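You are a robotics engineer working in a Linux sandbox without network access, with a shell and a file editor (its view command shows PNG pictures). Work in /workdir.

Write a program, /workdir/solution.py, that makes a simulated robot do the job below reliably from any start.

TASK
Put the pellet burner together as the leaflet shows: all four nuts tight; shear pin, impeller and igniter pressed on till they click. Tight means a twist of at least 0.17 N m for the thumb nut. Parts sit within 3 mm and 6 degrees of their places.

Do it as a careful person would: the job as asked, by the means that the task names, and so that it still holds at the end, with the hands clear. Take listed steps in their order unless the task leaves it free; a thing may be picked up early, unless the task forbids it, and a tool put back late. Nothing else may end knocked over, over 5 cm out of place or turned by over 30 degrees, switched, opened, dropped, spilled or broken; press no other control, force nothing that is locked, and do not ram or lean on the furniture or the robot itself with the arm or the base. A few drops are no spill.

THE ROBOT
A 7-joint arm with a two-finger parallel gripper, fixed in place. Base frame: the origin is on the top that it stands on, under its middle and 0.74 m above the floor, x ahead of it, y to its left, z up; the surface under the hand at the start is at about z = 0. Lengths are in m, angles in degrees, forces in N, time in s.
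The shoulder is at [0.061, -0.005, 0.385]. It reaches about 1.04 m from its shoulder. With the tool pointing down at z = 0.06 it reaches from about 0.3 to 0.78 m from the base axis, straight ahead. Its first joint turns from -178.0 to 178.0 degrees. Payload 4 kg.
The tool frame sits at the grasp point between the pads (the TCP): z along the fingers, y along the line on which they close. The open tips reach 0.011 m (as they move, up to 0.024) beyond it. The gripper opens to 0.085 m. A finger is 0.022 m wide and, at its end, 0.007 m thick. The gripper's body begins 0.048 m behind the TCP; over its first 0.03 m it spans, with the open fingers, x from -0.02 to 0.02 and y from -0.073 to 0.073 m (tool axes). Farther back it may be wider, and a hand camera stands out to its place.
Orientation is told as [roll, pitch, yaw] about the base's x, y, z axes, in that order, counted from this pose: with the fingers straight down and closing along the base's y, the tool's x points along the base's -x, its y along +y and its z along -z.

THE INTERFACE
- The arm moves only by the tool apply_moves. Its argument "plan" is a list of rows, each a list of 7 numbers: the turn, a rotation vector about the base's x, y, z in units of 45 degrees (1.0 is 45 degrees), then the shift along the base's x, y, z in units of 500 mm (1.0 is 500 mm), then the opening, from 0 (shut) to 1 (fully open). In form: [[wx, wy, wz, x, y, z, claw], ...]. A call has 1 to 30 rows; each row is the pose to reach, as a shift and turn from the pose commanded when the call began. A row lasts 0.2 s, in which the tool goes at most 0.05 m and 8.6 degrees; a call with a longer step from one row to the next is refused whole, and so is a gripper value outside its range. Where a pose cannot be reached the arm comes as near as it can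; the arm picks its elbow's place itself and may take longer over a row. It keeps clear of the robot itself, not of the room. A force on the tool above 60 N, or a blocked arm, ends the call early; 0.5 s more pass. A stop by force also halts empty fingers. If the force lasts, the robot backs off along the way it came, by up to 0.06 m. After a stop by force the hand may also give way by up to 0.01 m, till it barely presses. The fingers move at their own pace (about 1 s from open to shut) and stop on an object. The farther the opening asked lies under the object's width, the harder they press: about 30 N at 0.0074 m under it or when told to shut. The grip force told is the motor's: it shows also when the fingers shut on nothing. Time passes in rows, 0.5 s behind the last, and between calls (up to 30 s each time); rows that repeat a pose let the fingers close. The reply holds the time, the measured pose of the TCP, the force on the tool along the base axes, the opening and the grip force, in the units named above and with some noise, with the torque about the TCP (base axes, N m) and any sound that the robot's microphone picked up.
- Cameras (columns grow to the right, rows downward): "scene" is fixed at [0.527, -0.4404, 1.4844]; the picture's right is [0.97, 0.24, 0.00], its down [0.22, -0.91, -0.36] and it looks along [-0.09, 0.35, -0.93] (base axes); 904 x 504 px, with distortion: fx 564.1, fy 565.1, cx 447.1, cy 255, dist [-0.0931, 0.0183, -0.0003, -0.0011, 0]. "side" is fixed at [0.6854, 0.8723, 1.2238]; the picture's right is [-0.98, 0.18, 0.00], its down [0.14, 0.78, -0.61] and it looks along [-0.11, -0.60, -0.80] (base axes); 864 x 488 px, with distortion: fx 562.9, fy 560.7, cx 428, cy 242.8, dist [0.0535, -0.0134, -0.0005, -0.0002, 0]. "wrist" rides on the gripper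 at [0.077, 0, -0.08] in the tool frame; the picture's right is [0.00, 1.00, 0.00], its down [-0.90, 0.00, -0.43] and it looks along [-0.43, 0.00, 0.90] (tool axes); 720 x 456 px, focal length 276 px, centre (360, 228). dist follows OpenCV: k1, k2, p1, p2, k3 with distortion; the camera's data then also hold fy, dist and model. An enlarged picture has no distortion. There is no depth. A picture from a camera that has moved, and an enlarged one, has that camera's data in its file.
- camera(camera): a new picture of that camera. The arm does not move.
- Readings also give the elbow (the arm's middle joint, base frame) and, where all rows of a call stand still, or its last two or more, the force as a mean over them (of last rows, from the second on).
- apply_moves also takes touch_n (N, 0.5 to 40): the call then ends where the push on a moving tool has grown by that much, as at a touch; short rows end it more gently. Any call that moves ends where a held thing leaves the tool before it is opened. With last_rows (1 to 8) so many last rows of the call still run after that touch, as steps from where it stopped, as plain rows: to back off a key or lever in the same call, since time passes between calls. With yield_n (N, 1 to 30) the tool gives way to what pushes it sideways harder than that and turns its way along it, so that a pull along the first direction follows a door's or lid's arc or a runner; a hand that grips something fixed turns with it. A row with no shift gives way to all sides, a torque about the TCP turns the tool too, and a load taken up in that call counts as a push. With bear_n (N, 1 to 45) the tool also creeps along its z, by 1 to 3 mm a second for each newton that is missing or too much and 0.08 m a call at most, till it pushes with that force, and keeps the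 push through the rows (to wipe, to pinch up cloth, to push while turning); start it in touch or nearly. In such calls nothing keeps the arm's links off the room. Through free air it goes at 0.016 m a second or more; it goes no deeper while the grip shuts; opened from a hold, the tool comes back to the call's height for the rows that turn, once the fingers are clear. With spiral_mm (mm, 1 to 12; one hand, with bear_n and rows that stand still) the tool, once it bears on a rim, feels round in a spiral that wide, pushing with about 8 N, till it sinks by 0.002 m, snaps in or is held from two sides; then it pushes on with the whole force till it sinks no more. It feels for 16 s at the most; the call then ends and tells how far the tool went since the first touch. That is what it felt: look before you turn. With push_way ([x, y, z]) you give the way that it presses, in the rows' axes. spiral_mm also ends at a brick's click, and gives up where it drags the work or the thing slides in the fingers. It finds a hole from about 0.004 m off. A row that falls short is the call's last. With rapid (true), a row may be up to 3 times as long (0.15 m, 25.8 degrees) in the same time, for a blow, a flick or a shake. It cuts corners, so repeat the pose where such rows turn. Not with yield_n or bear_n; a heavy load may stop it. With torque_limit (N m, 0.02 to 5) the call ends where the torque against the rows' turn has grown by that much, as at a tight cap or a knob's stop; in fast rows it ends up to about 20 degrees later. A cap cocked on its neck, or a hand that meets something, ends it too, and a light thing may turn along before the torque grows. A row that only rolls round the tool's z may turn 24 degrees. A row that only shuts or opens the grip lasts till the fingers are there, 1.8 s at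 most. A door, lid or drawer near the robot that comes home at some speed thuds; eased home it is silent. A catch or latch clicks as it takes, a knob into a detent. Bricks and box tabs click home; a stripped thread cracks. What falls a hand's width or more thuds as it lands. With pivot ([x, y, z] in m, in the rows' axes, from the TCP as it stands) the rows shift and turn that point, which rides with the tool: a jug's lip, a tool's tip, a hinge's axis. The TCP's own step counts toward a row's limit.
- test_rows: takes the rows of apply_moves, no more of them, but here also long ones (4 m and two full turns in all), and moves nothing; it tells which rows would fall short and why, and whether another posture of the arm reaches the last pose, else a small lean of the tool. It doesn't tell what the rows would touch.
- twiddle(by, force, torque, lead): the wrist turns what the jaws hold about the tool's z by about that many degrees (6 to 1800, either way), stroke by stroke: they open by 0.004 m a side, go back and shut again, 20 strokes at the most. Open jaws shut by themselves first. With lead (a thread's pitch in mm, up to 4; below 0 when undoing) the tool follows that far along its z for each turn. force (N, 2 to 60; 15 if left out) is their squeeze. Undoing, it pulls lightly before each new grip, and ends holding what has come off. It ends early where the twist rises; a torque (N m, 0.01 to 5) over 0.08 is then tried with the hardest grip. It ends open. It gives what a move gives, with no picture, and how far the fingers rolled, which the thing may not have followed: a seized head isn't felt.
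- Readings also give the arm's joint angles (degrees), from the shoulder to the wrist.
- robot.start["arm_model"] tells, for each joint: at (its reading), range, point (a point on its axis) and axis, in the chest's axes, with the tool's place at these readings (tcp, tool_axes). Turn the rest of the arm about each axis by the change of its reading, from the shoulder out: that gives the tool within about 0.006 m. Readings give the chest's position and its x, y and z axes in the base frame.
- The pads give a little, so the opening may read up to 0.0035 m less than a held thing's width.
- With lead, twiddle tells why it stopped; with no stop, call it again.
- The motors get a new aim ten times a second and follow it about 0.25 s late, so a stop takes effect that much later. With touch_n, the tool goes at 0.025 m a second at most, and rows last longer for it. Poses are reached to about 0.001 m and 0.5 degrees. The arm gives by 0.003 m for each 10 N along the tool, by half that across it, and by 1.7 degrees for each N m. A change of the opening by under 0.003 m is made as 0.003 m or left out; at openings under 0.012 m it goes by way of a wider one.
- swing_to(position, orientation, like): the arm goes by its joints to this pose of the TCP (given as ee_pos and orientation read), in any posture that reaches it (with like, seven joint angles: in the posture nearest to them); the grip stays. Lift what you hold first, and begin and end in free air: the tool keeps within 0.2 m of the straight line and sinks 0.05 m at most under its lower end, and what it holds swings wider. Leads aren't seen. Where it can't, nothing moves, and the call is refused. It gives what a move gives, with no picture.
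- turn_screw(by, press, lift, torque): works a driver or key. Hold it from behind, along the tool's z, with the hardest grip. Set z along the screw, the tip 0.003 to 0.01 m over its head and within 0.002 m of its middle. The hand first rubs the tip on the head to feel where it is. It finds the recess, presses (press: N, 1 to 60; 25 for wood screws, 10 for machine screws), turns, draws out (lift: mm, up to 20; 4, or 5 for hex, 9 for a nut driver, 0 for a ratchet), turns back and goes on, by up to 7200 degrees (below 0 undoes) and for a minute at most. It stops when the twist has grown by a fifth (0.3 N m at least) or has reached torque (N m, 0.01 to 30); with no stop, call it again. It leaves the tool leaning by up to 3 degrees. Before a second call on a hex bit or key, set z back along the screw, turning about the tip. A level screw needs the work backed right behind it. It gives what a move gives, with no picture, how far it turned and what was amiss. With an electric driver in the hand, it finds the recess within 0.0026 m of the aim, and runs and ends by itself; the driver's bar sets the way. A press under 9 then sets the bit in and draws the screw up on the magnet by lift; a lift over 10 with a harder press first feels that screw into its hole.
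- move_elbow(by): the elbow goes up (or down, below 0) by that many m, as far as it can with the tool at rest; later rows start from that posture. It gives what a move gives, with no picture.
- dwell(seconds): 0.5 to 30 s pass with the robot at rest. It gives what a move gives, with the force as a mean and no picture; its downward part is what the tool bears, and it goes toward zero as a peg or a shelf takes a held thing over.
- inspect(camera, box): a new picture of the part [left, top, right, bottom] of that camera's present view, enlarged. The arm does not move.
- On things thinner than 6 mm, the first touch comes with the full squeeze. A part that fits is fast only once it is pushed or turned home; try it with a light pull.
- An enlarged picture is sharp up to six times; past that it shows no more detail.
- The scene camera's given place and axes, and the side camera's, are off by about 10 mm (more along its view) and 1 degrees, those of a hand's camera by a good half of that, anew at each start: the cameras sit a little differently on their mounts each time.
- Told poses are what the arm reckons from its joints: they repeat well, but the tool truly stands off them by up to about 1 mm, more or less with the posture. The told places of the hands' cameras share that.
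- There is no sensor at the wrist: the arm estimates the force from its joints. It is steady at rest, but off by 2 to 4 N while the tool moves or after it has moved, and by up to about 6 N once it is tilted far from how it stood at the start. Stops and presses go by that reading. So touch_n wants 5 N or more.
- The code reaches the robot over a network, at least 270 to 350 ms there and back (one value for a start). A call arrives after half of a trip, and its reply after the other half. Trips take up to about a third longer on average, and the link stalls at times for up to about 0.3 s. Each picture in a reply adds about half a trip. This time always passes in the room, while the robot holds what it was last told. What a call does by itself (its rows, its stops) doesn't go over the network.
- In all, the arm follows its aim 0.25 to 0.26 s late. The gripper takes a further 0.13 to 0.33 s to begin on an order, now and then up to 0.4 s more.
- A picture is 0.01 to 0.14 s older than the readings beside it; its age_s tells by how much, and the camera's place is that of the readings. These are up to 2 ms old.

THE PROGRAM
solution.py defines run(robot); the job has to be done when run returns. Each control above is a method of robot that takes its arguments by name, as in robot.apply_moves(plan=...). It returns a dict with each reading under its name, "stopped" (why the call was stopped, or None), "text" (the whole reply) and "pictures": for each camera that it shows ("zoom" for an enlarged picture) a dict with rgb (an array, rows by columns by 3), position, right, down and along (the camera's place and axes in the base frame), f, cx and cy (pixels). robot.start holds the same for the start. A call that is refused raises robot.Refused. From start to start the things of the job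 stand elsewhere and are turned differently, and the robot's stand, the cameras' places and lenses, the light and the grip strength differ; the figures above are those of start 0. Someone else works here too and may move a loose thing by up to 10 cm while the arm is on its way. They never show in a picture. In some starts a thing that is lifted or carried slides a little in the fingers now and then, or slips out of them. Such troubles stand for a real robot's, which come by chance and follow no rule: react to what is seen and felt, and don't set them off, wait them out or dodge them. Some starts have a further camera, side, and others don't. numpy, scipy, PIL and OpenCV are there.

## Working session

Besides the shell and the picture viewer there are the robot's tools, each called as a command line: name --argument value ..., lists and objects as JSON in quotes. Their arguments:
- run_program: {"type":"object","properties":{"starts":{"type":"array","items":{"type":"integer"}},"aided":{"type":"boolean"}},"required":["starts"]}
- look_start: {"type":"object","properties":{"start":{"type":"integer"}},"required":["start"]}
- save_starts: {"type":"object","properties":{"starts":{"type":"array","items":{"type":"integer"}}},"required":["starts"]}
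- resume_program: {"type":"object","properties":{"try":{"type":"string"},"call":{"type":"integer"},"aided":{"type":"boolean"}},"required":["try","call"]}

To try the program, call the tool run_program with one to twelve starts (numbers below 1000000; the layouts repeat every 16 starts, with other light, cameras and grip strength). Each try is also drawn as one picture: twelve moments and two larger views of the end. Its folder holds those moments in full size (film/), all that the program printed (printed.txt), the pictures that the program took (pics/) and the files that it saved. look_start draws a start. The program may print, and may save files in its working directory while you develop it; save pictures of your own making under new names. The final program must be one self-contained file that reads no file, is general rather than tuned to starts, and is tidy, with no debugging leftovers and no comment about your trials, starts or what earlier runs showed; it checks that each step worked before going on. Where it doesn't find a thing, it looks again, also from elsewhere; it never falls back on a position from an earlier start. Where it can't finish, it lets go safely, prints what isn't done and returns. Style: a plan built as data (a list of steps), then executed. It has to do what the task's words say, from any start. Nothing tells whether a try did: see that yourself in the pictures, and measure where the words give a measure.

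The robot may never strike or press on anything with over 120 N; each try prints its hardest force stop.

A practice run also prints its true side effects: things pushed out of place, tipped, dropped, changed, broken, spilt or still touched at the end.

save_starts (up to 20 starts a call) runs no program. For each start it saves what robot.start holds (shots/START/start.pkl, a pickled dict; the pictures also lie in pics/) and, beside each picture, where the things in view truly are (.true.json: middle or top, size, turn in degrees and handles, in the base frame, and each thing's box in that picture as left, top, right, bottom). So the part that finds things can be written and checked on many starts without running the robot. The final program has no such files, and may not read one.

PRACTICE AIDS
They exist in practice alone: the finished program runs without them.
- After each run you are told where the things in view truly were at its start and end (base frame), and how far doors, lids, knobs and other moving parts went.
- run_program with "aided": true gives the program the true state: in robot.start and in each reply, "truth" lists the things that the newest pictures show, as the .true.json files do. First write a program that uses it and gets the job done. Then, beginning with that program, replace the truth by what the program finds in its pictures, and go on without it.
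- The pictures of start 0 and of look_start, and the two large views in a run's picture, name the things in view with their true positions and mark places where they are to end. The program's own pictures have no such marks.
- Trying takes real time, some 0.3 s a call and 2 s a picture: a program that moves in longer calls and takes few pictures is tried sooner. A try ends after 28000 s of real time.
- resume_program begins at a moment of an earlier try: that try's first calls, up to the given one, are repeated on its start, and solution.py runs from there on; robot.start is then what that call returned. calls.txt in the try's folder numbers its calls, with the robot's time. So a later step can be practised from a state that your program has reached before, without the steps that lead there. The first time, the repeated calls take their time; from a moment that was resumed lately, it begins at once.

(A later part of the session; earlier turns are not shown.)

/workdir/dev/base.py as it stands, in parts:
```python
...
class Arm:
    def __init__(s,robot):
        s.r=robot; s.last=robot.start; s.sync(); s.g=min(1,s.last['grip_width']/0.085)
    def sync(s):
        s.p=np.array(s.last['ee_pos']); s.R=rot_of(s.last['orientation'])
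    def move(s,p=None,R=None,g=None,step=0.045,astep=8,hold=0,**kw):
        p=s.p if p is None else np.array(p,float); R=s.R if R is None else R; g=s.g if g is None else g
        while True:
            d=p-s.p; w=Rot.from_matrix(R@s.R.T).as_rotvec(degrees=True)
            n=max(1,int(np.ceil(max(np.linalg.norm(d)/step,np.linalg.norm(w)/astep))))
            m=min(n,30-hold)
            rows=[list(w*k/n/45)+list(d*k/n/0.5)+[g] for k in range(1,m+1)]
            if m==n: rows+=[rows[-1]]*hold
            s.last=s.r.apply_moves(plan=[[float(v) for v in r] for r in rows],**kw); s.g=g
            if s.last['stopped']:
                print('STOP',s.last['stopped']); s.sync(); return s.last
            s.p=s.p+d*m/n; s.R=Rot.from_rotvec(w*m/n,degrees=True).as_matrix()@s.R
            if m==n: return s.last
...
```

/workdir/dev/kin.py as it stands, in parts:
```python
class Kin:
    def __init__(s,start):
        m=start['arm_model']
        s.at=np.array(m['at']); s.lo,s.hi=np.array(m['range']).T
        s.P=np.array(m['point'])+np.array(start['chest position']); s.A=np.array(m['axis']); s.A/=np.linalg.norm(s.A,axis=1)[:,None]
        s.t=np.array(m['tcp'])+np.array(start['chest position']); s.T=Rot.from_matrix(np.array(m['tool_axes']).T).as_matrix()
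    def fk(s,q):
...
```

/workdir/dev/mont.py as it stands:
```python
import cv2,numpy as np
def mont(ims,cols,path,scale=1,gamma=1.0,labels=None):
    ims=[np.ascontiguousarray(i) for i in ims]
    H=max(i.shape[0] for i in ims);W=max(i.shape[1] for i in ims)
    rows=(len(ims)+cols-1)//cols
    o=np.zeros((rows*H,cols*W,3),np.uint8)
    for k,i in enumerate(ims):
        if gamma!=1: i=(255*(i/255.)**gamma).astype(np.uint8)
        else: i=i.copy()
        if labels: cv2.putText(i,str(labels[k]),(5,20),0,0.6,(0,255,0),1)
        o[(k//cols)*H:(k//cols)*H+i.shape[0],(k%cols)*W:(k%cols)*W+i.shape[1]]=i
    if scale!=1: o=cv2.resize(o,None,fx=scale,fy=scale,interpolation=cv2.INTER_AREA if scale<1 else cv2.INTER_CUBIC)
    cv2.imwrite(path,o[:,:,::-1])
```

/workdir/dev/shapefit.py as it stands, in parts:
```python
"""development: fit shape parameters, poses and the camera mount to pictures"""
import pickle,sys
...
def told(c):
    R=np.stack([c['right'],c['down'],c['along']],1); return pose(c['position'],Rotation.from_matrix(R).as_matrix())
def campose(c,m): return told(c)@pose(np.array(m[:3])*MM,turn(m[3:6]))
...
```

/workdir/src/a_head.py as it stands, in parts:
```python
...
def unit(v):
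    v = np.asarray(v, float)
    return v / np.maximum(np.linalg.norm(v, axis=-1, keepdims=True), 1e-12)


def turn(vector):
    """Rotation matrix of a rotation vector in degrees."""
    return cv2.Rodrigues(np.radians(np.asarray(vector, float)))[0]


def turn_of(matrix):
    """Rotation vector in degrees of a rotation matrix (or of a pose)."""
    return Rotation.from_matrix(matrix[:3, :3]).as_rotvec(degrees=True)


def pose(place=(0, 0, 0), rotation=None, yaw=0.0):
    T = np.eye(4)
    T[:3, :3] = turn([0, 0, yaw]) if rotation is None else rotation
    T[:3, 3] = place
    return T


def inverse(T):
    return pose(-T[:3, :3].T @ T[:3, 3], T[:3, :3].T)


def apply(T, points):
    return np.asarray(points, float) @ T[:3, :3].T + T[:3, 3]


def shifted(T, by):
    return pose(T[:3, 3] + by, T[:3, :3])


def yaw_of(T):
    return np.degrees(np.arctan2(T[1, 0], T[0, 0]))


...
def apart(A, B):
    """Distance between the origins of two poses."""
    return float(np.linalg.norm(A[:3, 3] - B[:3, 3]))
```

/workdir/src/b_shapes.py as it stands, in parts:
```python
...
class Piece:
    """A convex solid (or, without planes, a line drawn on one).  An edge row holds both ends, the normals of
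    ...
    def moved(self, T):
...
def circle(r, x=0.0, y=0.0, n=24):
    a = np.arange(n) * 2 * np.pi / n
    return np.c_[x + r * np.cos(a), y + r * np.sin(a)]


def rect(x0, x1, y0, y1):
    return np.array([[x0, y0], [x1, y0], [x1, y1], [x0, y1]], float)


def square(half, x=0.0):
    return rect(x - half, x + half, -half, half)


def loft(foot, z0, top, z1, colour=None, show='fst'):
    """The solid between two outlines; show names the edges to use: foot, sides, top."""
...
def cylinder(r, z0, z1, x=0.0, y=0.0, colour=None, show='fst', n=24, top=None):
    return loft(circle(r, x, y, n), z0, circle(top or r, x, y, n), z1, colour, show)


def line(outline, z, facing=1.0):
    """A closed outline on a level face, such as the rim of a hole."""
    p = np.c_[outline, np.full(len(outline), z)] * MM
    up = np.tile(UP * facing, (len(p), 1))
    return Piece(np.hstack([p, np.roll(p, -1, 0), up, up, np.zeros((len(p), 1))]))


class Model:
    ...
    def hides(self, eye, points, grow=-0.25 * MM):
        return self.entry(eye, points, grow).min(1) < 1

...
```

View /tmp/a.png

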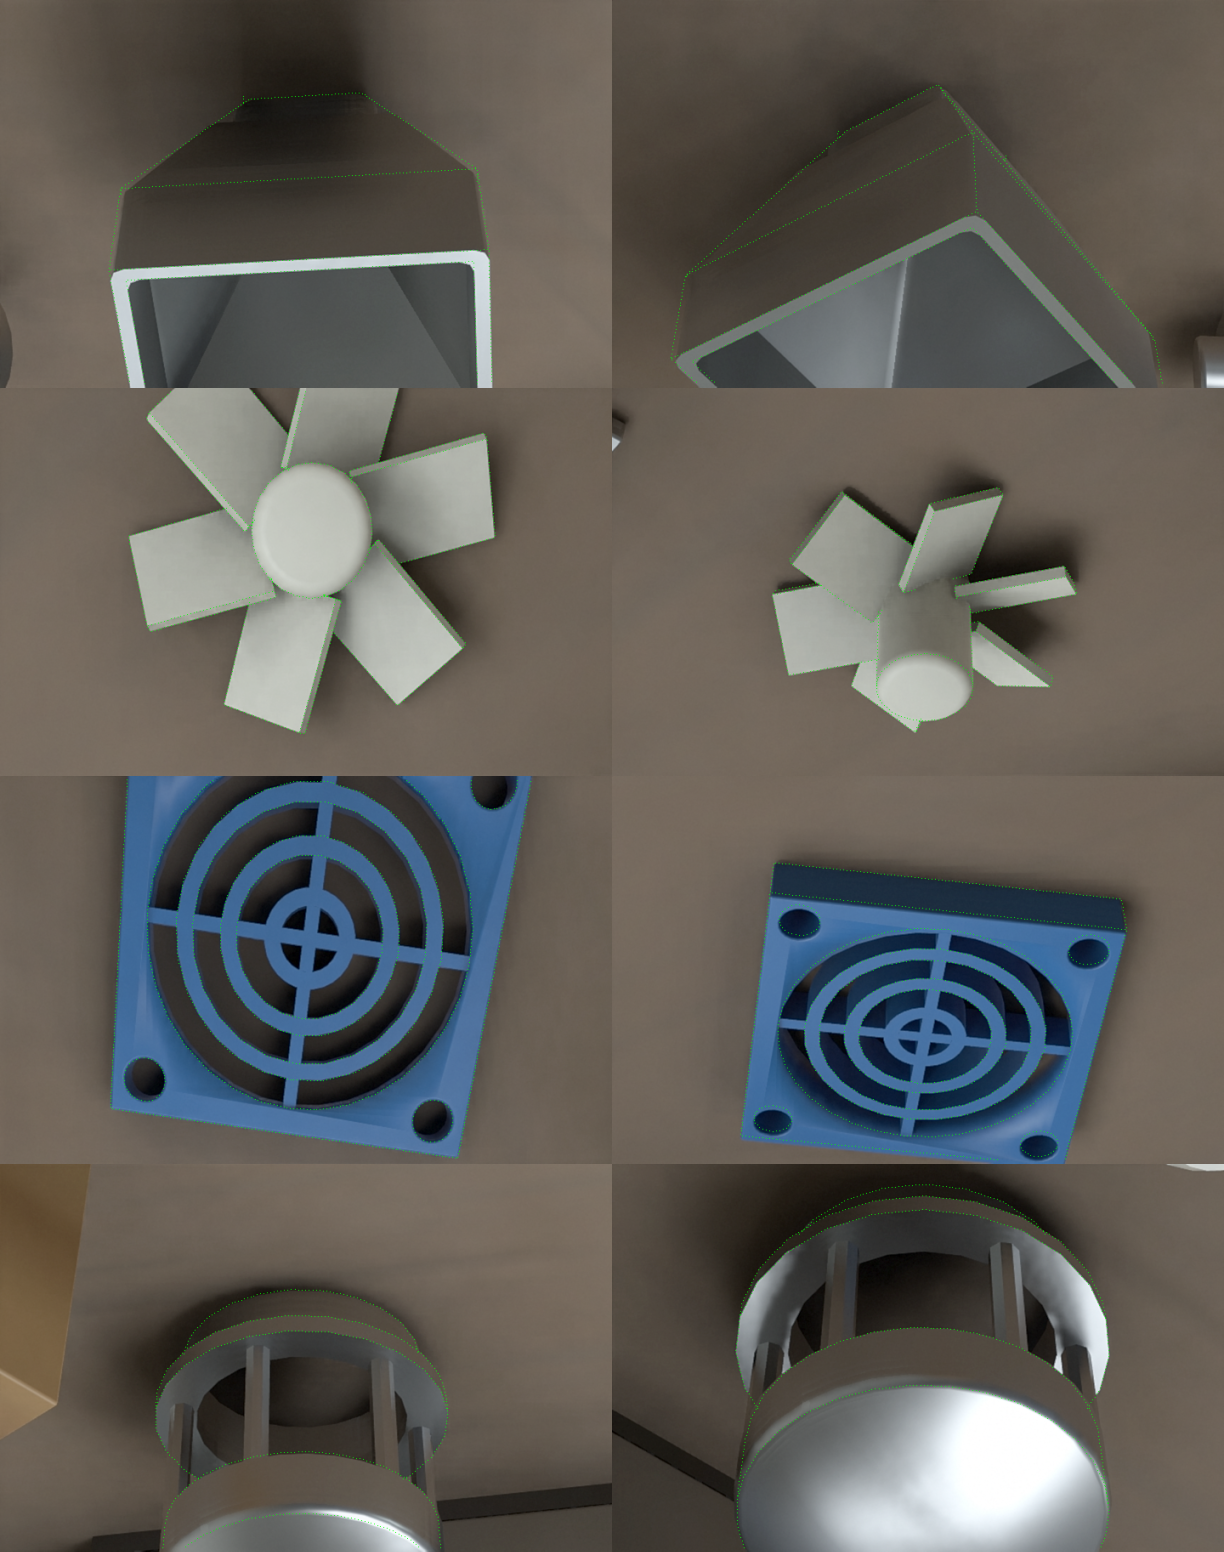

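```bash
cd /workdir; cat > src/c_parts.py <<'E'
# ---------------------------------------------------------------- the burner's parts (mm, origin under the middle)

DECK = 60.0      # height of the chassis' top, which is the origin of the chassis
AXIS = -17.5     # the auger's line on the chassis
FAN_AT, POT_AT, IGNITER_AT = (-20.0, 60.8), (112.3, AXIS), (158.7, 27.7)
FAN_STUDS = [(FAN_AT[0] + d, FAN_AT[1] + d) for d in (-24.6, 24.6)]
POT_STUDS = [(POT_AT[0], AXIS + d) for d in (62.4, -62.4)]
LYING = pose(rotation=turn([0, 90, 0]))


def stud(r, height, x, y, foot=0.0):
    neck = height - 0.6 * r
    return [cylinder(r, foot, neck, x, y, show='s', n=12), cylinder(r, neck, height, x, y, show='t', n=12, top=0.65 * r)]


def corner_holes(z):
    return [line(circle(3.5, x, y, 12), z) for x in (-24.6, 24.6) for y in (-24.6, 24.6)]


def chassis_model():
    pieces = [box(-180.3, 180.3, -97.9, 97.9, -DECK, 0, show='t'), line(circle(20.3, *FAN_AT, 20), 0),
              line(circle(32.7, *POT_AT, 20), 0), line(circle(5.8, *IGNITER_AT, 20), 0),
              box(-52.1, 76.2, AXIS - 16.6, AXIS + 16.6, 0, 4.7, show='t'),
              box(-72.2, -55.3, AXIS - 17.1, AXIS + 17.1, 0, 7, show='t')]
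    for side, fan, pot in zip((-1, 1), FAN_STUDS, POT_STUDS):
        def span(a, b):
            return sorted((AXIS + side * a, AXIS + side * b))
        pieces += stud(4, 16.1, -145.6, AXIS + side * 36.1) + stud(2.5, 46, *fan) + stud(2.5, 17.2, *pot)
        pieces += [box(-52.1, 76.2, *span(16.6, 20.6), 0, 17.4, show='s'),
                   loft(rect(-52.1, 76.2, *span(16.6, 20.6)), 17.4, rect(-52.1, 76.2, *span(16.6, 18.7)), 21.2,
                        show='t'),
                   box(-54.9, -51.4, *span(21, 26.5), 0, 8, show=''), box(75.4, 78.9, *span(21, 26.5), 0, 8, show='')]
    return Model(pieces)


def fan_model():
    return Model([box(-30, 30, -30, 30, 0, 25, 'dark'), line(circle(26.9, n=32), 25),
                  cylinder(9.8, 24, 25.2, colour='blue', show='t')] + corner_holes(25))


def guard_model():
    rings = [line(circle(r), 6.8) for r in (21.4, 18.8, 14.4, 11.7)]
    return Model([box(-30, 30, -30, 30, 0, 6.8, 'blue', 'fs'), line(square(30), 8)] + rings + corner_holes(8))


def pot_model():
    return Model([cylinder(27.9, 0, 5, show='f', n=32, top=31.1), cylinder(31.1, 5, 59.3, 0, 0, 'dark', 'st', 32),
                  line(circle(28, n=32), 59.3), box(-12, 12, -74.2, 74.2, 42.7, 45.7, 'dark', 't')]
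                 + [line(circle(3.6, 0, y, 12), 45.7) for y in (-62.3, 62.3)])


def nut_model():
    return Model([cylinder(6.6, 0, 11.8, colour='yellow', show='fs'), cylinder(12.6, 11.8, 23, colour='yellow', n=12),
                  line(circle(2.8, n=12), 23)])


def bearing_model():
    return Model([box(-5.9, 5.9, -15, 15, 0, 12, 'white'), box(-5.9, 5.9, -15, -6.9, 12, 27.6, 'white', 'st'),
                  box(-5.9, 5.9, 6.9, 15, 12, 27.6, 'white', 'st')])


def motor_model():
    return Model([box(-21.7, 21.7, -46, 46, 0, 4, 'grey', 't'), box(-21.4, 21.4, -24.7, 24.7, 4, 37.8, 'grey', 'st'),
                  box(-19.5, 19.5, -8, 22, 37.8, 58, 'grey', 'st'), box(-12.9, 12.9, -23.7, -8, 40, 54.7, 'orange', 't'),
                  cylinder(8, 58, 62.3, 0, 6, 'yellow'), *stud(2.5, 74, 0, 6, 62.3),
                  box(21.4, 56, -8.6, 8.6, 4, 11.3, 'grey', 'st'), box(21.4, 56, -8.6, -6.7, 11.3, 23.2, show='st'),
                  box(21.4, 56, 6.7, 8.6, 11.3, 23.2, show='st'), line(circle(3.5, 43, 0, 12), 11.3),
                  line(circle(5, 0, -36.1, 12), 4), line(circle(5, 0, 36.1, 12), 4)])


def auger_model():
    """Its origin is the middle of the pin hole; it lies along x."""
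    pieces = [box(-11.8, 15.4, -6, 6, -5.9, 5.9, 'grey'), cylinder(5.9, 15.4, 174.6, 0, 0, 'grey', 'st').moved(LYING),
              line(circle(3.4, n=12), 5.9), line(circle(3.4, n=12), -5.9, -1)]
    turns = np.linspace(0, 5, 101)
    out = np.c_[0 * turns, np.cos(2 * np.pi * turns), np.sin(2 * np.pi * turns)]
    for start in (51.9, 54.0):
        rim = (13.9 * out + np.outer(start + 24 * turns, [1, 0, 0])) * MM
        pieces.append(Piece(np.hstack([rim[:-1], rim[1:], out[:-1], out[1:], np.zeros((100, 1))])))
    return Model(pieces)


def impeller_model():
    blade = box(7, 26.2, -7.05, 7.05, -0.9, 0.9, 'white').moved(pose([0, 0, 4.8 * MM], turn([29.7, 0, 0])))
    return Model([cylinder(8, 0, 21.2, colour='white', show='st')] + [blade.moved(pose(yaw=60 * k)) for k in range(6)])


def pin_model():
    return Model([cylinder(2.6, 0, 18, show='fs', n=12), cylinder(8.85, 18, 30.5, colour='red')])


def igniter_model():
    return Model([cylinder(4.5, 0, 48, show='fs', n=12), cylinder(8.6, 48, 72.5, colour='white', show='fs'),
                  cylinder(8.6, 72.5, 76.4, colour='white', top=5.1)])


def cover_model():
    return Model([box(-62.1, 62.1, -24.4, 24.4, 36.4, 39.3, 'red', 't'), box(-62.1, 62.1, -24.4, -21.5, 0, 39.2, 'red', 'fs'),
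                  box(-62.1, 62.1, 21.5, 24.4, 0, 39.2, 'red', 'fs'), box(-50.1, -18.3, -15.9, 15.9, 39.3, 46.8, show='st'),
                  line(square(13.2, -34.2), 46.8)])


def spreader_model():
    return Model([cylinder(26.2, 0, 8.5, show='fs'), cylinder(31.2, 8.5, 11.6), cylinder(27.4, 31.8, 42.1, colour='grey', n=32),
                  cylinder(27, 42.1, 46, colour='grey', show='', top=8), cylinder(20, 11.6, 31.8, show='')])


def funnel_model():
    return Model([loft(square(10.8), 0, square(12.2), 9, show='f'), loft(square(14.2), 9, square(26), 32, show=''),
                  box(-26.1, 26.1, -26.1, 26.1, 32, 46.1, 'grey', 'ft'), line(square(24), 46.1)])


def stand_model():
    """The wooden block with the igniter and the shear pin in it."""
    pieces = [box(-39.9, 39.9, -20.1, 20.1, 0, 56, 'wood')]
    for model, at in ((igniter_model(), IN_STAND['igniter']), (pin_model(), IN_STAND['pin'])):
        pieces += [piece.moved(at) for piece in model.pieces[1:]]
    return Model(pieces)


def at_mm(x, y, z):
    return pose(np.array([x, y, z]) * MM)


IN_STAND = {'igniter': at_mm(-20, 0, 8), 'pin': at_mm(20, 0, 38)}
CHASSIS = chassis_model()


def hand_boxes(opening):
    """Boxes (x0, x1, y0, y1, z0, z1; mm in the tool frame) round the hand and wrist at this opening (m)."""
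    half, tip = opening / MM / 2, tip_reach(opening) / MM
    knuckle = 57 + 0.39 * half
    finger = [(-11, 11, half, half + 7.5, tip - 20, tip), (-11, 11, half, half + 13, tip - 38, tip - 20),
              (-14, 14, half + 3, half + 24, tip - 48, tip - 38), (-20, 20, half + 2, half + 31, tip - 62, tip - 48),
              (-20, 20, 0, knuckle, -95, min(tip - 62, -48))]
    mirrored = [(x0, x1, -y1, -y0, z0, z1) for x0, x1, y0, y1, z0, z1 in finger]
    body = [(-40, 40, -42, 42, -142, -68), (-47, 47, -47, 47, -355, -142), (30, 108, -24, 24, -122, -68),
            (-64, -30, -28, 28, -135, -68), (30, 88, -52, 52, -180, -135)]
    return np.array(finger + mirrored + body)


def tip_reach(opening):
    """How far the finger tips stand beyond the tool point at this opening."""
    return (np.sqrt(57.15 ** 2 - (opening / MM / 2 - 4.9) ** 2) - 32.4) * MM


def finger_model(opening):
    return Model([box(*b, show='') for b in hand_boxes(opening)[[0, 1, 2, 3, 5, 6, 7, 8]]])


E
cat > src/d_vision.py <<'E'
# ---------------------------------------------------------------- pictures and fitting

WRIST_CAMERA = pose([0.077, 0, -0.07935], np.array([[0, -0.90275, -0.43016], [1, 0, 0], [0, -0.43016, 0.90275]]))
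WRIST_F, WRIST_SIZE = 276.1, np.array([720.0, 456.0])


class View:
    """A wrist picture with the true place of its camera."""

    def __init__(self, picture, mount, opening):
        axes = np.stack([picture['right'], picture['down'], picture['along']], 1)
        self.told = pose(picture['position'], Rotation.from_matrix(axes).as_matrix())
        self.tool = self.told @ inverse(WRIST_CAMERA)
        self.f, self.centre = picture['f'], np.array([picture['cx'], picture['cy']])
        self.rgb = np.asarray(picture['rgb'])
        self.size = np.array(self.rgb.shape[1::-1])
        self.fingers = (finger_model(opening), self.tool)
        self.log = cv2.GaussianBlur(np.log(self.rgb.astype(np.float32) + 20), (0, 0), 0.7)
        self.slopes = [cv2.Sobel(self.log, cv2.CV_32F, k, 1 - k, scale=0.125) for k in (1, 0)]
        self.grain = float(np.median(np.linalg.norm(self.slopes[0][::3, ::3], axis=2))) + 0.002
        self.fields = {}
        self.set_mount(mount)

    def set_mount(self, mount):
        self.camera = self.told @ mount
        self.eye = self.camera[:3, 3]

    def local(self, points):
        return (points - self.eye) @ self.camera[:3, :3]

    def project(self, points):
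        q = self.local(points)
        return q[..., :2] / np.maximum(q[..., 2:], 1e-3) * self.f + self.centre

    def pixel(self, point):
        """The size of a pixel at this point."""
        return max(self.local(point)[2], 0.02) / self.f

    def inside(self, uv, margin=2):
        return np.all((uv > margin) & (uv < self.size - margin), axis=-1)

    def on_level(self, uv, z):
        rays = np.c_[(uv - self.centre) / self.f, np.ones(len(uv))] @ self.camera[:3, :3].T
        return self.eye + rays * ((z - self.eye[2]) / np.minimum(rays[:, 2:], -1e-3))

    def sees(self, points, others=()):
        """Which points lie in the picture and behind neither the fingers nor the other (model, pose) pairs."""
        seen = self.inside(self.project(points))
        for (model, T), grow in [(self.fingers, 1 * MM)] + [(other, -0.25 * MM) for other in others]:
            back = inverse(T)
            eye, local = apply(back, self.eye), apply(back, points)
            ways = unit(local - eye)
            near = seen & (np.linalg.norm(np.cross(ways, model.middle - eye), axis=1) < model.radius + 2 * MM)
            if near.any():
                seen[near] = ~model.hides(eye, local[near], grow)
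        return seen

    def field(self, blur):
        """Edge direction at each pixel as a doubled-angle vector whose length tells how clear the edge is."""
        blur = round(max(blur, 0.6), 1)
        if blur not in self.fields:
            gx, gy = self.slopes
            xx, yy, xy = (gx * gx).sum(2), (gy * gy).sum(2), (gx * gy).sum(2)
            power = xx + yy
            clear = 1 / (power + (3 * self.grain) ** 2)
            spread = cv2.GaussianBlur(np.dstack([(xx - yy) * clear, 2 * xy * clear, power * clear]), (0, 0), blur)
            self.fields[blur] = spread[..., :2] / (0.6 * spread[..., 2:] + 0.4)
        return self.fields[blur]


def sample(image, u, v):
    return cv2.remap(image, np.float32(u - 0.5), np.float32(v - 0.5), cv2.INTER_LINEAR)


def outline(model, T, view, gap, others=None):
    """Points (in the model's frame) every gap along the edges that the view shows, and the edges' normals in the
    picture.  With others None, only the model itself may hide them."""
    eye, e = apply(inverse(T), view.eye), model.edges
    first, second = (((eye - e[:, :3]) * e[:, k:k + 3]).sum(1) > 0 for k in (6, 9))
    e = e[np.where(e[:, 12] > 0, first != second, first | second)]
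    along = e[:, 3:6] - e[:, :3]
    length = np.linalg.norm(np.cross(along, unit(eye - e[:, :3])), axis=1) + 1e-9
    ends = np.cumsum(length)
    marks = np.arange(gap / 2, ends[-1], gap)
    index = np.searchsorted(ends, marks)
    points = e[index, 3:6] - along[index] * ((ends[index] - marks) / length[index])[:, None]
    keep = ~model.hides(eye, points)
    if others is not None:
        keep &= view.sees(apply(T, points), others)
    points, along = points[keep], unit(along[index][keep])
    way = unit(view.project(apply(T, points + 1e-4 * along)) - view.project(apply(T, points)))
    return points, np.c_[-way[:, 1], way[:, 0]]


def doubled(normals):
    return np.c_[normals[:, 0] ** 2 - normals[:, 1] ** 2, 2 * normals[:, 0] * normals[:, 1]]


def scan(model, T, shifts, view, blur, gap, others=None):
    """How well the model's edges match the picture at pose T moved by each of the shifts (1 is perfect)."""
    points, normals = outline(model, T, view, gap, others)
    if len(points) < 5:
        return np.zeros(len(shifts))
    q = np.float32(view.local(apply(T, points)))
    directions = view.field(blur / view.pixel(apply(T, model.middle)))
    wanted, scores = np.float32(doubled(normals)).ravel(), []
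    for part in np.array_split(np.float32(shifts @ view.camera[:3, :3]), len(shifts) // 20000 + 1):
        scale = view.f / np.maximum(q[:, 2] + part[:, 2:], 1e-3)
        u, v = ((q[:, k] + part[:, k:k + 1]) * scale + view.centre[k] for k in (0, 1))
        scores.append(sample(directions, u, v).reshape(len(part), -1) @ wanted / len(points))
    return np.concatenate(scores)


def grid(*spans, step):
    """All points within plus or minus the spans."""
    axes = [np.arange(-int(span / step), int(span / step) + 1) * step for span in spans]
    return np.stack(np.meshgrid(*axes, indexing='ij'), -1).reshape(-1, len(spans))


def find_edges(view, uv, normals, reach):
    """Offset along each normal to the likeliest edge within reach pixels, and how clear that edge is."""
    steps = np.arange(-np.ceil(reach) - 1, np.ceil(reach) + 1.1, 0.5)
    across = np.c_[normals[:, 1], -normals[:, 0]]
    spots = uv[:, None] + normals[:, None] * steps[:, None]
    profile = sum(sample(view.log, *np.moveaxis(spots + k * across[:, None], 2, 0)) for k in (-1.5, 0, 1.5)) / 3
    slope = np.linalg.norm(profile[:, 2:] - profile[:, :-2], axis=2)
    before, here, after, steps = slope[:, :-2], slope[:, 1:-1], slope[:, 2:], steps[2:-2]
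    merit = np.where((here >= before) & (here > after), np.sqrt(here) * np.exp(-1.4 * (steps / reach) ** 2), 0)
    best = (np.arange(len(uv)), merit.argmax(1))
    bend = np.minimum(before[best] - 2 * here[best] + after[best], -1e-9)
    clear = np.clip((here[best] - 1.5 * view.grain) / (8 * view.grain), 0, 1) * (merit[best] > 0)
    return steps[best[1]] + np.clip(0.25 * (before[best] - after[best]) / bend, -0.5, 0.5), clear


def edge_misses(model, T, view, reach, others):
    """Edge points, the normals of their planes of sight, how far beside them the picture's edges lie, weights."""
    pixel = view.pixel(apply(T, model.middle))
    gap = max(3 * pixel, model.radius / 60)
    points, normals = outline(model, T, view, gap, others)
    if len(points) == 0:
        return np.zeros((0, 3)), np.zeros((0, 3)), np.zeros(0), np.zeros(0)
    points = apply(T, points)
    uv, depth = view.project(points), view.local(points)[:, 2]
    offset, clear = find_edges(view, uv, normals, max(reach / pixel, 1.8))
    lateral = np.c_[normals, -((uv - view.centre) / view.f * normals).sum(1)] @ view.camera[:3, :3].T
    noise = 0.15 * MM + 0.2 * depth / view.f
    return points, lateral, offset * depth / view.f, clear * gap / (5 * MM) / noise ** 2


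def robust_solve(J, miss, weight, scale, stiffness, strain):
    """Least squares that disregards misses well beyond scale, with a spring on each unknown."""
    step = np.zeros(J.shape[1])
    for soft in (4, 2, 1, 1, 1):
        w = weight / (1 + ((miss - J @ step) / (soft * scale)) ** 2) ** 2
        step = np.linalg.solve(J.T @ (J * w[:, None]) + np.diag(stiffness), J.T @ (w * miss) - stiffness * strain)
    return step


def spread(x, y, z, roll, pitch, yaw):
    """How far a fit may stray from its first guess: mm along and degrees about three axes."""
    return np.r_[np.array([x, y, z]) * MM, np.radians([roll, pitch, yaw])]


def refine(model, T, views, stray, reaches, others=(), axes=np.eye(3), guess=None, pivot=None):
    """Moves pose T until the model's edges lie on those of the views; stray tells how far from guess, in axes."""
    guess = T if guess is None else guess
    pivot = model.middle if pivot is None else pivot
    for reach in reaches:
        found = [edge_misses(model, T, view, reach * MM, others) for view in views]
        points, lateral, miss, weight = (np.concatenate(column) for column in zip(*found))
        centre = apply(T, pivot)
        J = np.hstack([lateral @ axes, np.cross(points - centre, lateral) @ axes])
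        strain = np.r_[(centre - apply(guess, pivot)) @ axes, np.radians(turn_of(T @ inverse(guess))) @ axes]
        scale = max(0.4 * reach * MM, 0.7 * min(view.pixel(centre) for view in views))
        step = robust_solve(J, miss, weight, scale, 1 / stray ** 2, strain)
        T = pose(centre + axes @ step[:3], turn(np.degrees(axes @ step[3:]))) @ shifted(T, -centre)
    return T


def match(model, T, views, others=()):
    """The share of the model's visible edges that the views bear out, and the share of them that is visible."""
    hits, seen, whole = 0.0, 0, 0
    for view in views:
        pixel = view.pixel(apply(T, model.middle))
        gap = max(2 * pixel, model.radius / 60)
        points, normals = outline(model, T, view, gap)
        shown = view.sees(apply(T, points), others)
        whole += len(points)
        if shown.any():
            uv, normals = view.project(apply(T, points[shown])), normals[shown]
            slack = max(0.35 * MM / pixel, 0.9)
            offset, clear = find_edges(view, uv, normals, 2.5 * slack)
            uv = uv + normals * offset[:, None]
            facing = (unit(sample(view.field(0.8), uv[:, :1], uv[:, 1:])[:, 0]) * doubled(normals)).sum(1)
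            hits += (np.minimum(2 * clear, 1) * (facing > 0.75) * np.exp(-0.5 * (offset / slack) ** 2)).sum()
            seen += shown.sum()
    return hits / max(seen, 1), seen / max(whole, 1)


def calibrate(views, chassis, mount):
    """The chassis' pose and the camera's offset from its told place, from views of the level chassis."""
    stiffness = 1 / np.r_[np.array([50, 50, 50, 10, 10, 15]) * MM, np.radians([1, 1, 1]), 1e9] ** 2
    stiffness[2], stiffness[9] = 1 / np.radians(5) ** 2, 1e12
    for reach in (10, 8, 6, 4, 3, 2, 1.5, 1, 1):
        rows = []
        for view in views:
            view.set_mount(mount)
            points, lateral, miss, weight = edge_misses(CHASSIS, chassis, view, reach * MM, ())
            R = view.camera[:3, :3]
            rows.append((np.c_[lateral[:, :2], np.cross(points - chassis[:3, 3], lateral)[:, 2], -lateral @ R,
                               -np.cross(points - view.eye, lateral) @ R, lateral[:, 2]], miss, weight))
        J, miss, weight = (np.concatenate(column) for column in zip(*rows))
        strain = np.r_[0, 0, 0, mount[:3, 3], np.radians(turn_of(mount)), 0]
        step = robust_solve(J, miss, weight / 20, max(0.4 * reach, 0.8) * MM, stiffness, strain)
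        chassis = pose(chassis[:3, 3] + [step[0], step[1], 0], yaw=yaw_of(chassis) + np.degrees(step[2]))
        mount = mount @ pose(step[3:6], turn(np.degrees(step[6:9])))
    for view in views:
        view.set_mount(mount)
    return chassis, mount


def find_chassis(view):
    """The likeliest pose of the chassis in a view from high above, and how well it matches."""
    below = view.on_level(view.centre[None], DECK * MM)[0]
    shifts = grid(0.6, 0.6, 0, step=0.01)
    shifts = shifts[view.inside(view.project(below + shifts), 20)]
    trials = []
    for yaw in range(0, 360, 4):
        scores = scan(CHASSIS, pose(below, yaw=yaw), shifts, view, 5 * MM, 22 * MM)
        trials.append((scores.max(), pose(below + shifts[scores.argmax()], yaw=yaw)))
    trials.sort(key=lambda trial: -trial[0])
    fits = [refine(CHASSIS, T, [view], spread(20, 20, 15, 0.7, 0.7, 5), (14, 10, 7, 5, 3, 3)) for _, T in trials[:12]]
    score, T = max(((match(CHASSIS, T, [view])[0], T) for T in fits), key=lambda fit: fit[0])
    return pose([*T[:2, 3], DECK * MM], yaw=yaw_of(T)), score


E
cat > src/e_arm.py <<'E'
# ---------------------------------------------------------------- the arm

FINGERS_DOWN = np.diag([-1.0, 1.0, -1.0])
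FULL_OPENING = 0.085
WRIST_LENGTH, UPPER_ARM, FOREARM = 0.3095, 0.4208, 0.3144


class Trouble(Exception):
    """Something did not go as meant; the step is taken up anew."""


class Kinematics:
    """The arm with its elbow up."""

    def __init__(self, start):
        model, chest = start['arm_model'], np.array(start['chest position'])
        self.at = np.array(model['at'])
        self.low, self.high = np.array(model['range']).T
        self.points, self.axes = np.array(model['point']) + chest, unit(model['axis'])
        self.tool = pose(np.array(model['tcp']) + chest, Rotation.from_matrix(np.array(model['tool_axes']).T).as_matrix())
        self.shoulder = np.r_[self.points[0, :2], self.points[1, 2]]

    def forward(self, joints):
        """The tool's pose, and a point on each joint's axis with its direction."""
        R, t, points, axes = np.eye(3), np.zeros(3), np.zeros((7, 3)), np.zeros((7, 3))
        for j in range(7):
            points[j], axes[j] = R @ self.points[j] + t, R @ self.axes[j]
            R = R @ turn(self.axes[j] * (joints[j] - self.at[j]))
            t = points[j] - R @ self.points[j]
        return pose(t, R) @ self.tool, points, axes

    def bearing(self, point):
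        return np.degrees(np.arctan2(point[1] - self.shoulder[1], point[0] - self.shoulder[0]))

    def stretch(self, T):
        """Distance from the shoulder to the wrist."""
        return np.linalg.norm(T[:3, 3] - WRIST_LENGTH * T[:3, 2] - self.shoulder)

    def solve(self, T, spare=4.0):
        """Joint angles for this tool pose with spare degrees left in the wrist, or None."""
        wrist, d = T[:3, 3] - WRIST_LENGTH * T[:3, 2], self.stretch(T)
        if not 0.2445 < d < 0.722:
            return None
        a, b = UPPER_ARM, FOREARM
        lean = np.arccos((wrist[2] - self.shoulder[2]) / d) - np.arccos((a * a + d * d - b * b) / (2 * a * d))
        elbow = np.pi - np.arccos((a * a + b * b - d * d) / (2 * a * b))
        joints = np.array([self.bearing(wrist), np.degrees(lean), 0, np.degrees(elbow), 0, 0, 0])
        M = self.forward(joints)[0][:3, :3].T @ T[:3, :3]
        joints[4:] = -np.degrees([np.arctan2(-M[1, 2], -M[0, 2]), -np.arccos(np.clip(M[2, 2], -1, 1)),
                                  np.arctan2(-M[2, 1], M[2, 0])])
        fits = np.all(joints[4:] > self.low[4:] + spare) and np.all(joints[4:] < self.high[4:] - spare)
        return joints if fits and joints[5] > 6 and abs(joints[4]) < 100 and abs(joints[0]) < 150 else None


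def hand_pose(place, camera_side, lean=0.0):
    """The tool at place, fingers down, its camera on the side of that heading, the fingers leaning towards it."""
    return pose(place, turn([0, 0, camera_side + 180]) @ turn([0, lean, 0]) @ FINGERS_DOWN)


def between(A, B, share):
    return pose(A[:3, 3] + share * (B[:3, 3] - A[:3, 3]), turn(share * turn_of(B @ inverse(A))) @ A[:3, :3])


def strides(path, step, angle):
    """Poses along a path, evenly spaced so that no stride is longer than step or angle."""
    costs = [max(apart(A, B) / step, np.linalg.norm(turn_of(B @ inverse(A))) / angle, 1e-6) for A, B in zip(path, path[1:])]
    ends = np.cumsum(costs)
    marks = np.linspace(0, ends[-1], int(np.ceil(ends[-1])) + 1)[1:]
    legs = np.minimum(np.searchsorted(ends, marks), len(costs) - 1)
    return [between(path[k], path[k + 1], 1 - (ends[k] - mark) / costs[k]) for k, mark in zip(legs, marks)]


class Arm:
    """Moves and readings, in the frame of the wrist camera's told poses."""

    def __init__(self, robot):
        self.robot, self.kinematics = robot, Kinematics(robot.start)
        self.mount, self.offset, self.opening = np.eye(4), np.zeros(3), robot.start['grip_width']
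        self.heard = ''
        self.note(robot.start)

    def note(self, reply):
        rotation = Rotation.from_euler('xyz', reply['orientation'], degrees=True).as_matrix() @ FINGERS_DOWN
        self.tool = pose(np.array(reply['ee_pos']) + self.offset, rotation)
        self.reply, self.stopped = reply, reply['stopped']
        self.width, self.force = reply['grip_width'], np.array(reply['force'])
        self.heard += reply['text'].lower()
        return reply

    def call(self, control, **arguments):
        try:
            return self.note(getattr(self.robot, control)(**arguments))
        except self.robot.Refused as refusal:
            raise Trouble(f'{control} was refused: {refusal}')

    def send(self, poses, **options):
        """One call through these poses, each taken as a change from where the tool is now."""
        share = float(np.clip(self.opening / FULL_OPENING, 0, 1))
        turns = [turn_of(T @ inverse(self.tool)) for T in poses]
        rows = [[*map(float, w / 45), *map(float, (T[:3, 3] - self.tool[:3, 3]) / 0.5), share] for w, T in zip(turns, poses)]
        self.call('apply_moves', plan=rows, **options)

    def follow(self, path, step=0.045, angle=8.0, rest=0, **options):
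        """Goes along the poses of a path; False if the move was stopped."""
        poses = strides([self.tool, *path], step, angle)
        poses += poses[-1:] * rest
        while poses:
            turned = [np.linalg.norm(turn_of(T @ inverse(self.tool))) > 160 for T in poses[:30]]
            count = turned.index(True) if any(turned) else len(turned)
            self.send(poses[:count], **options)
            if self.stopped:
                return False
            poses = strides([self.tool, *poses[count:]], step * 1.05, angle * 1.05) if poses[count:] else []
        return True

    def grip(self, opening):
        self.opening = opening
        self.send([self.tool])

    def look(self, points=None, margin=0.0, most=6.0):
        """A wrist picture, enlarged round the given points if there are any."""
        zoom = 1.0
        if points is not None:
            q = apply(inverse(self.tool @ WRIST_CAMERA @ self.mount), points)
            depth = np.maximum(q[:, 2:], 0.02)
            uv, room = q[:, :2] / depth * WRIST_F + WRIST_SIZE / 2, margin / depth * WRIST_F
            low, high = np.clip((uv - room).min(0), 0, WRIST_SIZE), np.clip((uv + room).max(0), 0, WRIST_SIZE)
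            zoom = min(most, (WRIST_SIZE / np.maximum(high - low, 1)).min())
        if zoom < 1.15:
            picture = self.robot.camera(camera='wrist')['pictures']['wrist']
        else:
            half = WRIST_SIZE / zoom / 2
            middle = np.clip((low + high) / 2, half, WRIST_SIZE - half)
            frame = [float(v) for v in (*(middle - half), *(middle + half))]
            picture = self.robot.inspect(camera='wrist', box=frame)['pictures']['zoom']
        view = View(picture, self.mount, self.width)
        self.offset = self.offset + 0.3 * (view.tool[:3, 3] - self.tool[:3, 3])
        self.tool = view.tool
        return view


E
cat > dev/lib.py <<'E'
import pickle,sys,glob,time,json,os
for f in sorted(glob.glob('/workdir/src/[a-y]_*.py')): exec(compile(open(f).read(),f,'exec'))
from mont import mont
np.set_printoptions(precision=3,suppress=True,linewidth=170)
def draw(view,items,gamma=0.75,others=()):
    im=(255*(view.rgb/255.)**gamma).astype(np.uint8)
    for k,(model,T) in enumerate(items):
        pts,_=outline(model,T,view,3*view.pixel(apply(T,model.middle)),others)
        for u in view.project(apply(T,pts)): im[int(u[1]),int(u[0])]=[(0,255,0),(255,0,255),(255,255,0)][k%3]
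    return im
def show(T): return f"({T[0,3]*1e3:.2f} {T[1,3]*1e3:.2f} {T[2,3]*1e3:.2f} | {np.round(turn_of(pose(yaw=-yaw_of(T))@T)[:2],2)} yaw {yaw_of(T):.2f})"
E
cd dev; python3 - <<'E'
from lib import *
st=pickle.load(open('../shots/1/start.pkl','rb'));k=Kinematics(st)
for T in (hand_pose([.5,.1,.1],30,0),hand_pose([.5,.1,.1],100,20),hand_pose([.3,-.3,.1],-130,-20)):
    q=k.solve(T);print(q,k.forward(q)[0]-T, T[:3,2])
L=pickle.load(open('../runs/004_start1/log.pkl','rb'))
V=[View(c,np.eye(4),0.085) for c in L[:3]]
t=time.time();T,s=find_chassis(V[1]);print(show(T),s,time.time()-t)
T,m=calibrate(V,T,np.eye(4));print(show(T),m[:3,3]*1e3,turn_of(m),match(CHASSIS,T,V))
E
```

```text
[ 12.804  44.811   0.    105.723   0.003  29.465  17.19 ] [[-0.     0.     0.    -0.   ]
 [ 0.     0.    -0.     0.001]
 [-0.     0.     0.    -0.   ]
 [ 0.     0.     0.     0.   ]] [ 0.  0. -1.]
[ -0.531  47.605   0.    104.388 -34.112  36.839 129.648] [[-0.    -0.    -0.     0.   ]
 [-0.     0.    -0.     0.001]
 [ 0.    -0.     0.     0.   ]
 [ 0.     0.     0.     0.   ]] [-0.059  0.337 -0.94 ]
[-65.714  45.142   0.    112.459 -31.89   35.682 -36.058] [[ 0.    -0.    -0.     0.001]
 [-0.    -0.     0.     0.   ]
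 [-0.     0.     0.     0.   ]
 [ 0.     0.     0.     0.   ]] [ 0.22   0.262 -0.94 ]
(303.55 -81.30 60.00 | [0. 0.] yaw -89.85) 0.7260103043177678 1.358741044998169
(299.34 -79.72 60.00 | [0. 0.] yaw -89.87) [-1.592 -0.151 15.416] [0.5   0.008 0.072] (np.float64(0.7328591751955535), np.float64(0.9064748201438849))
```

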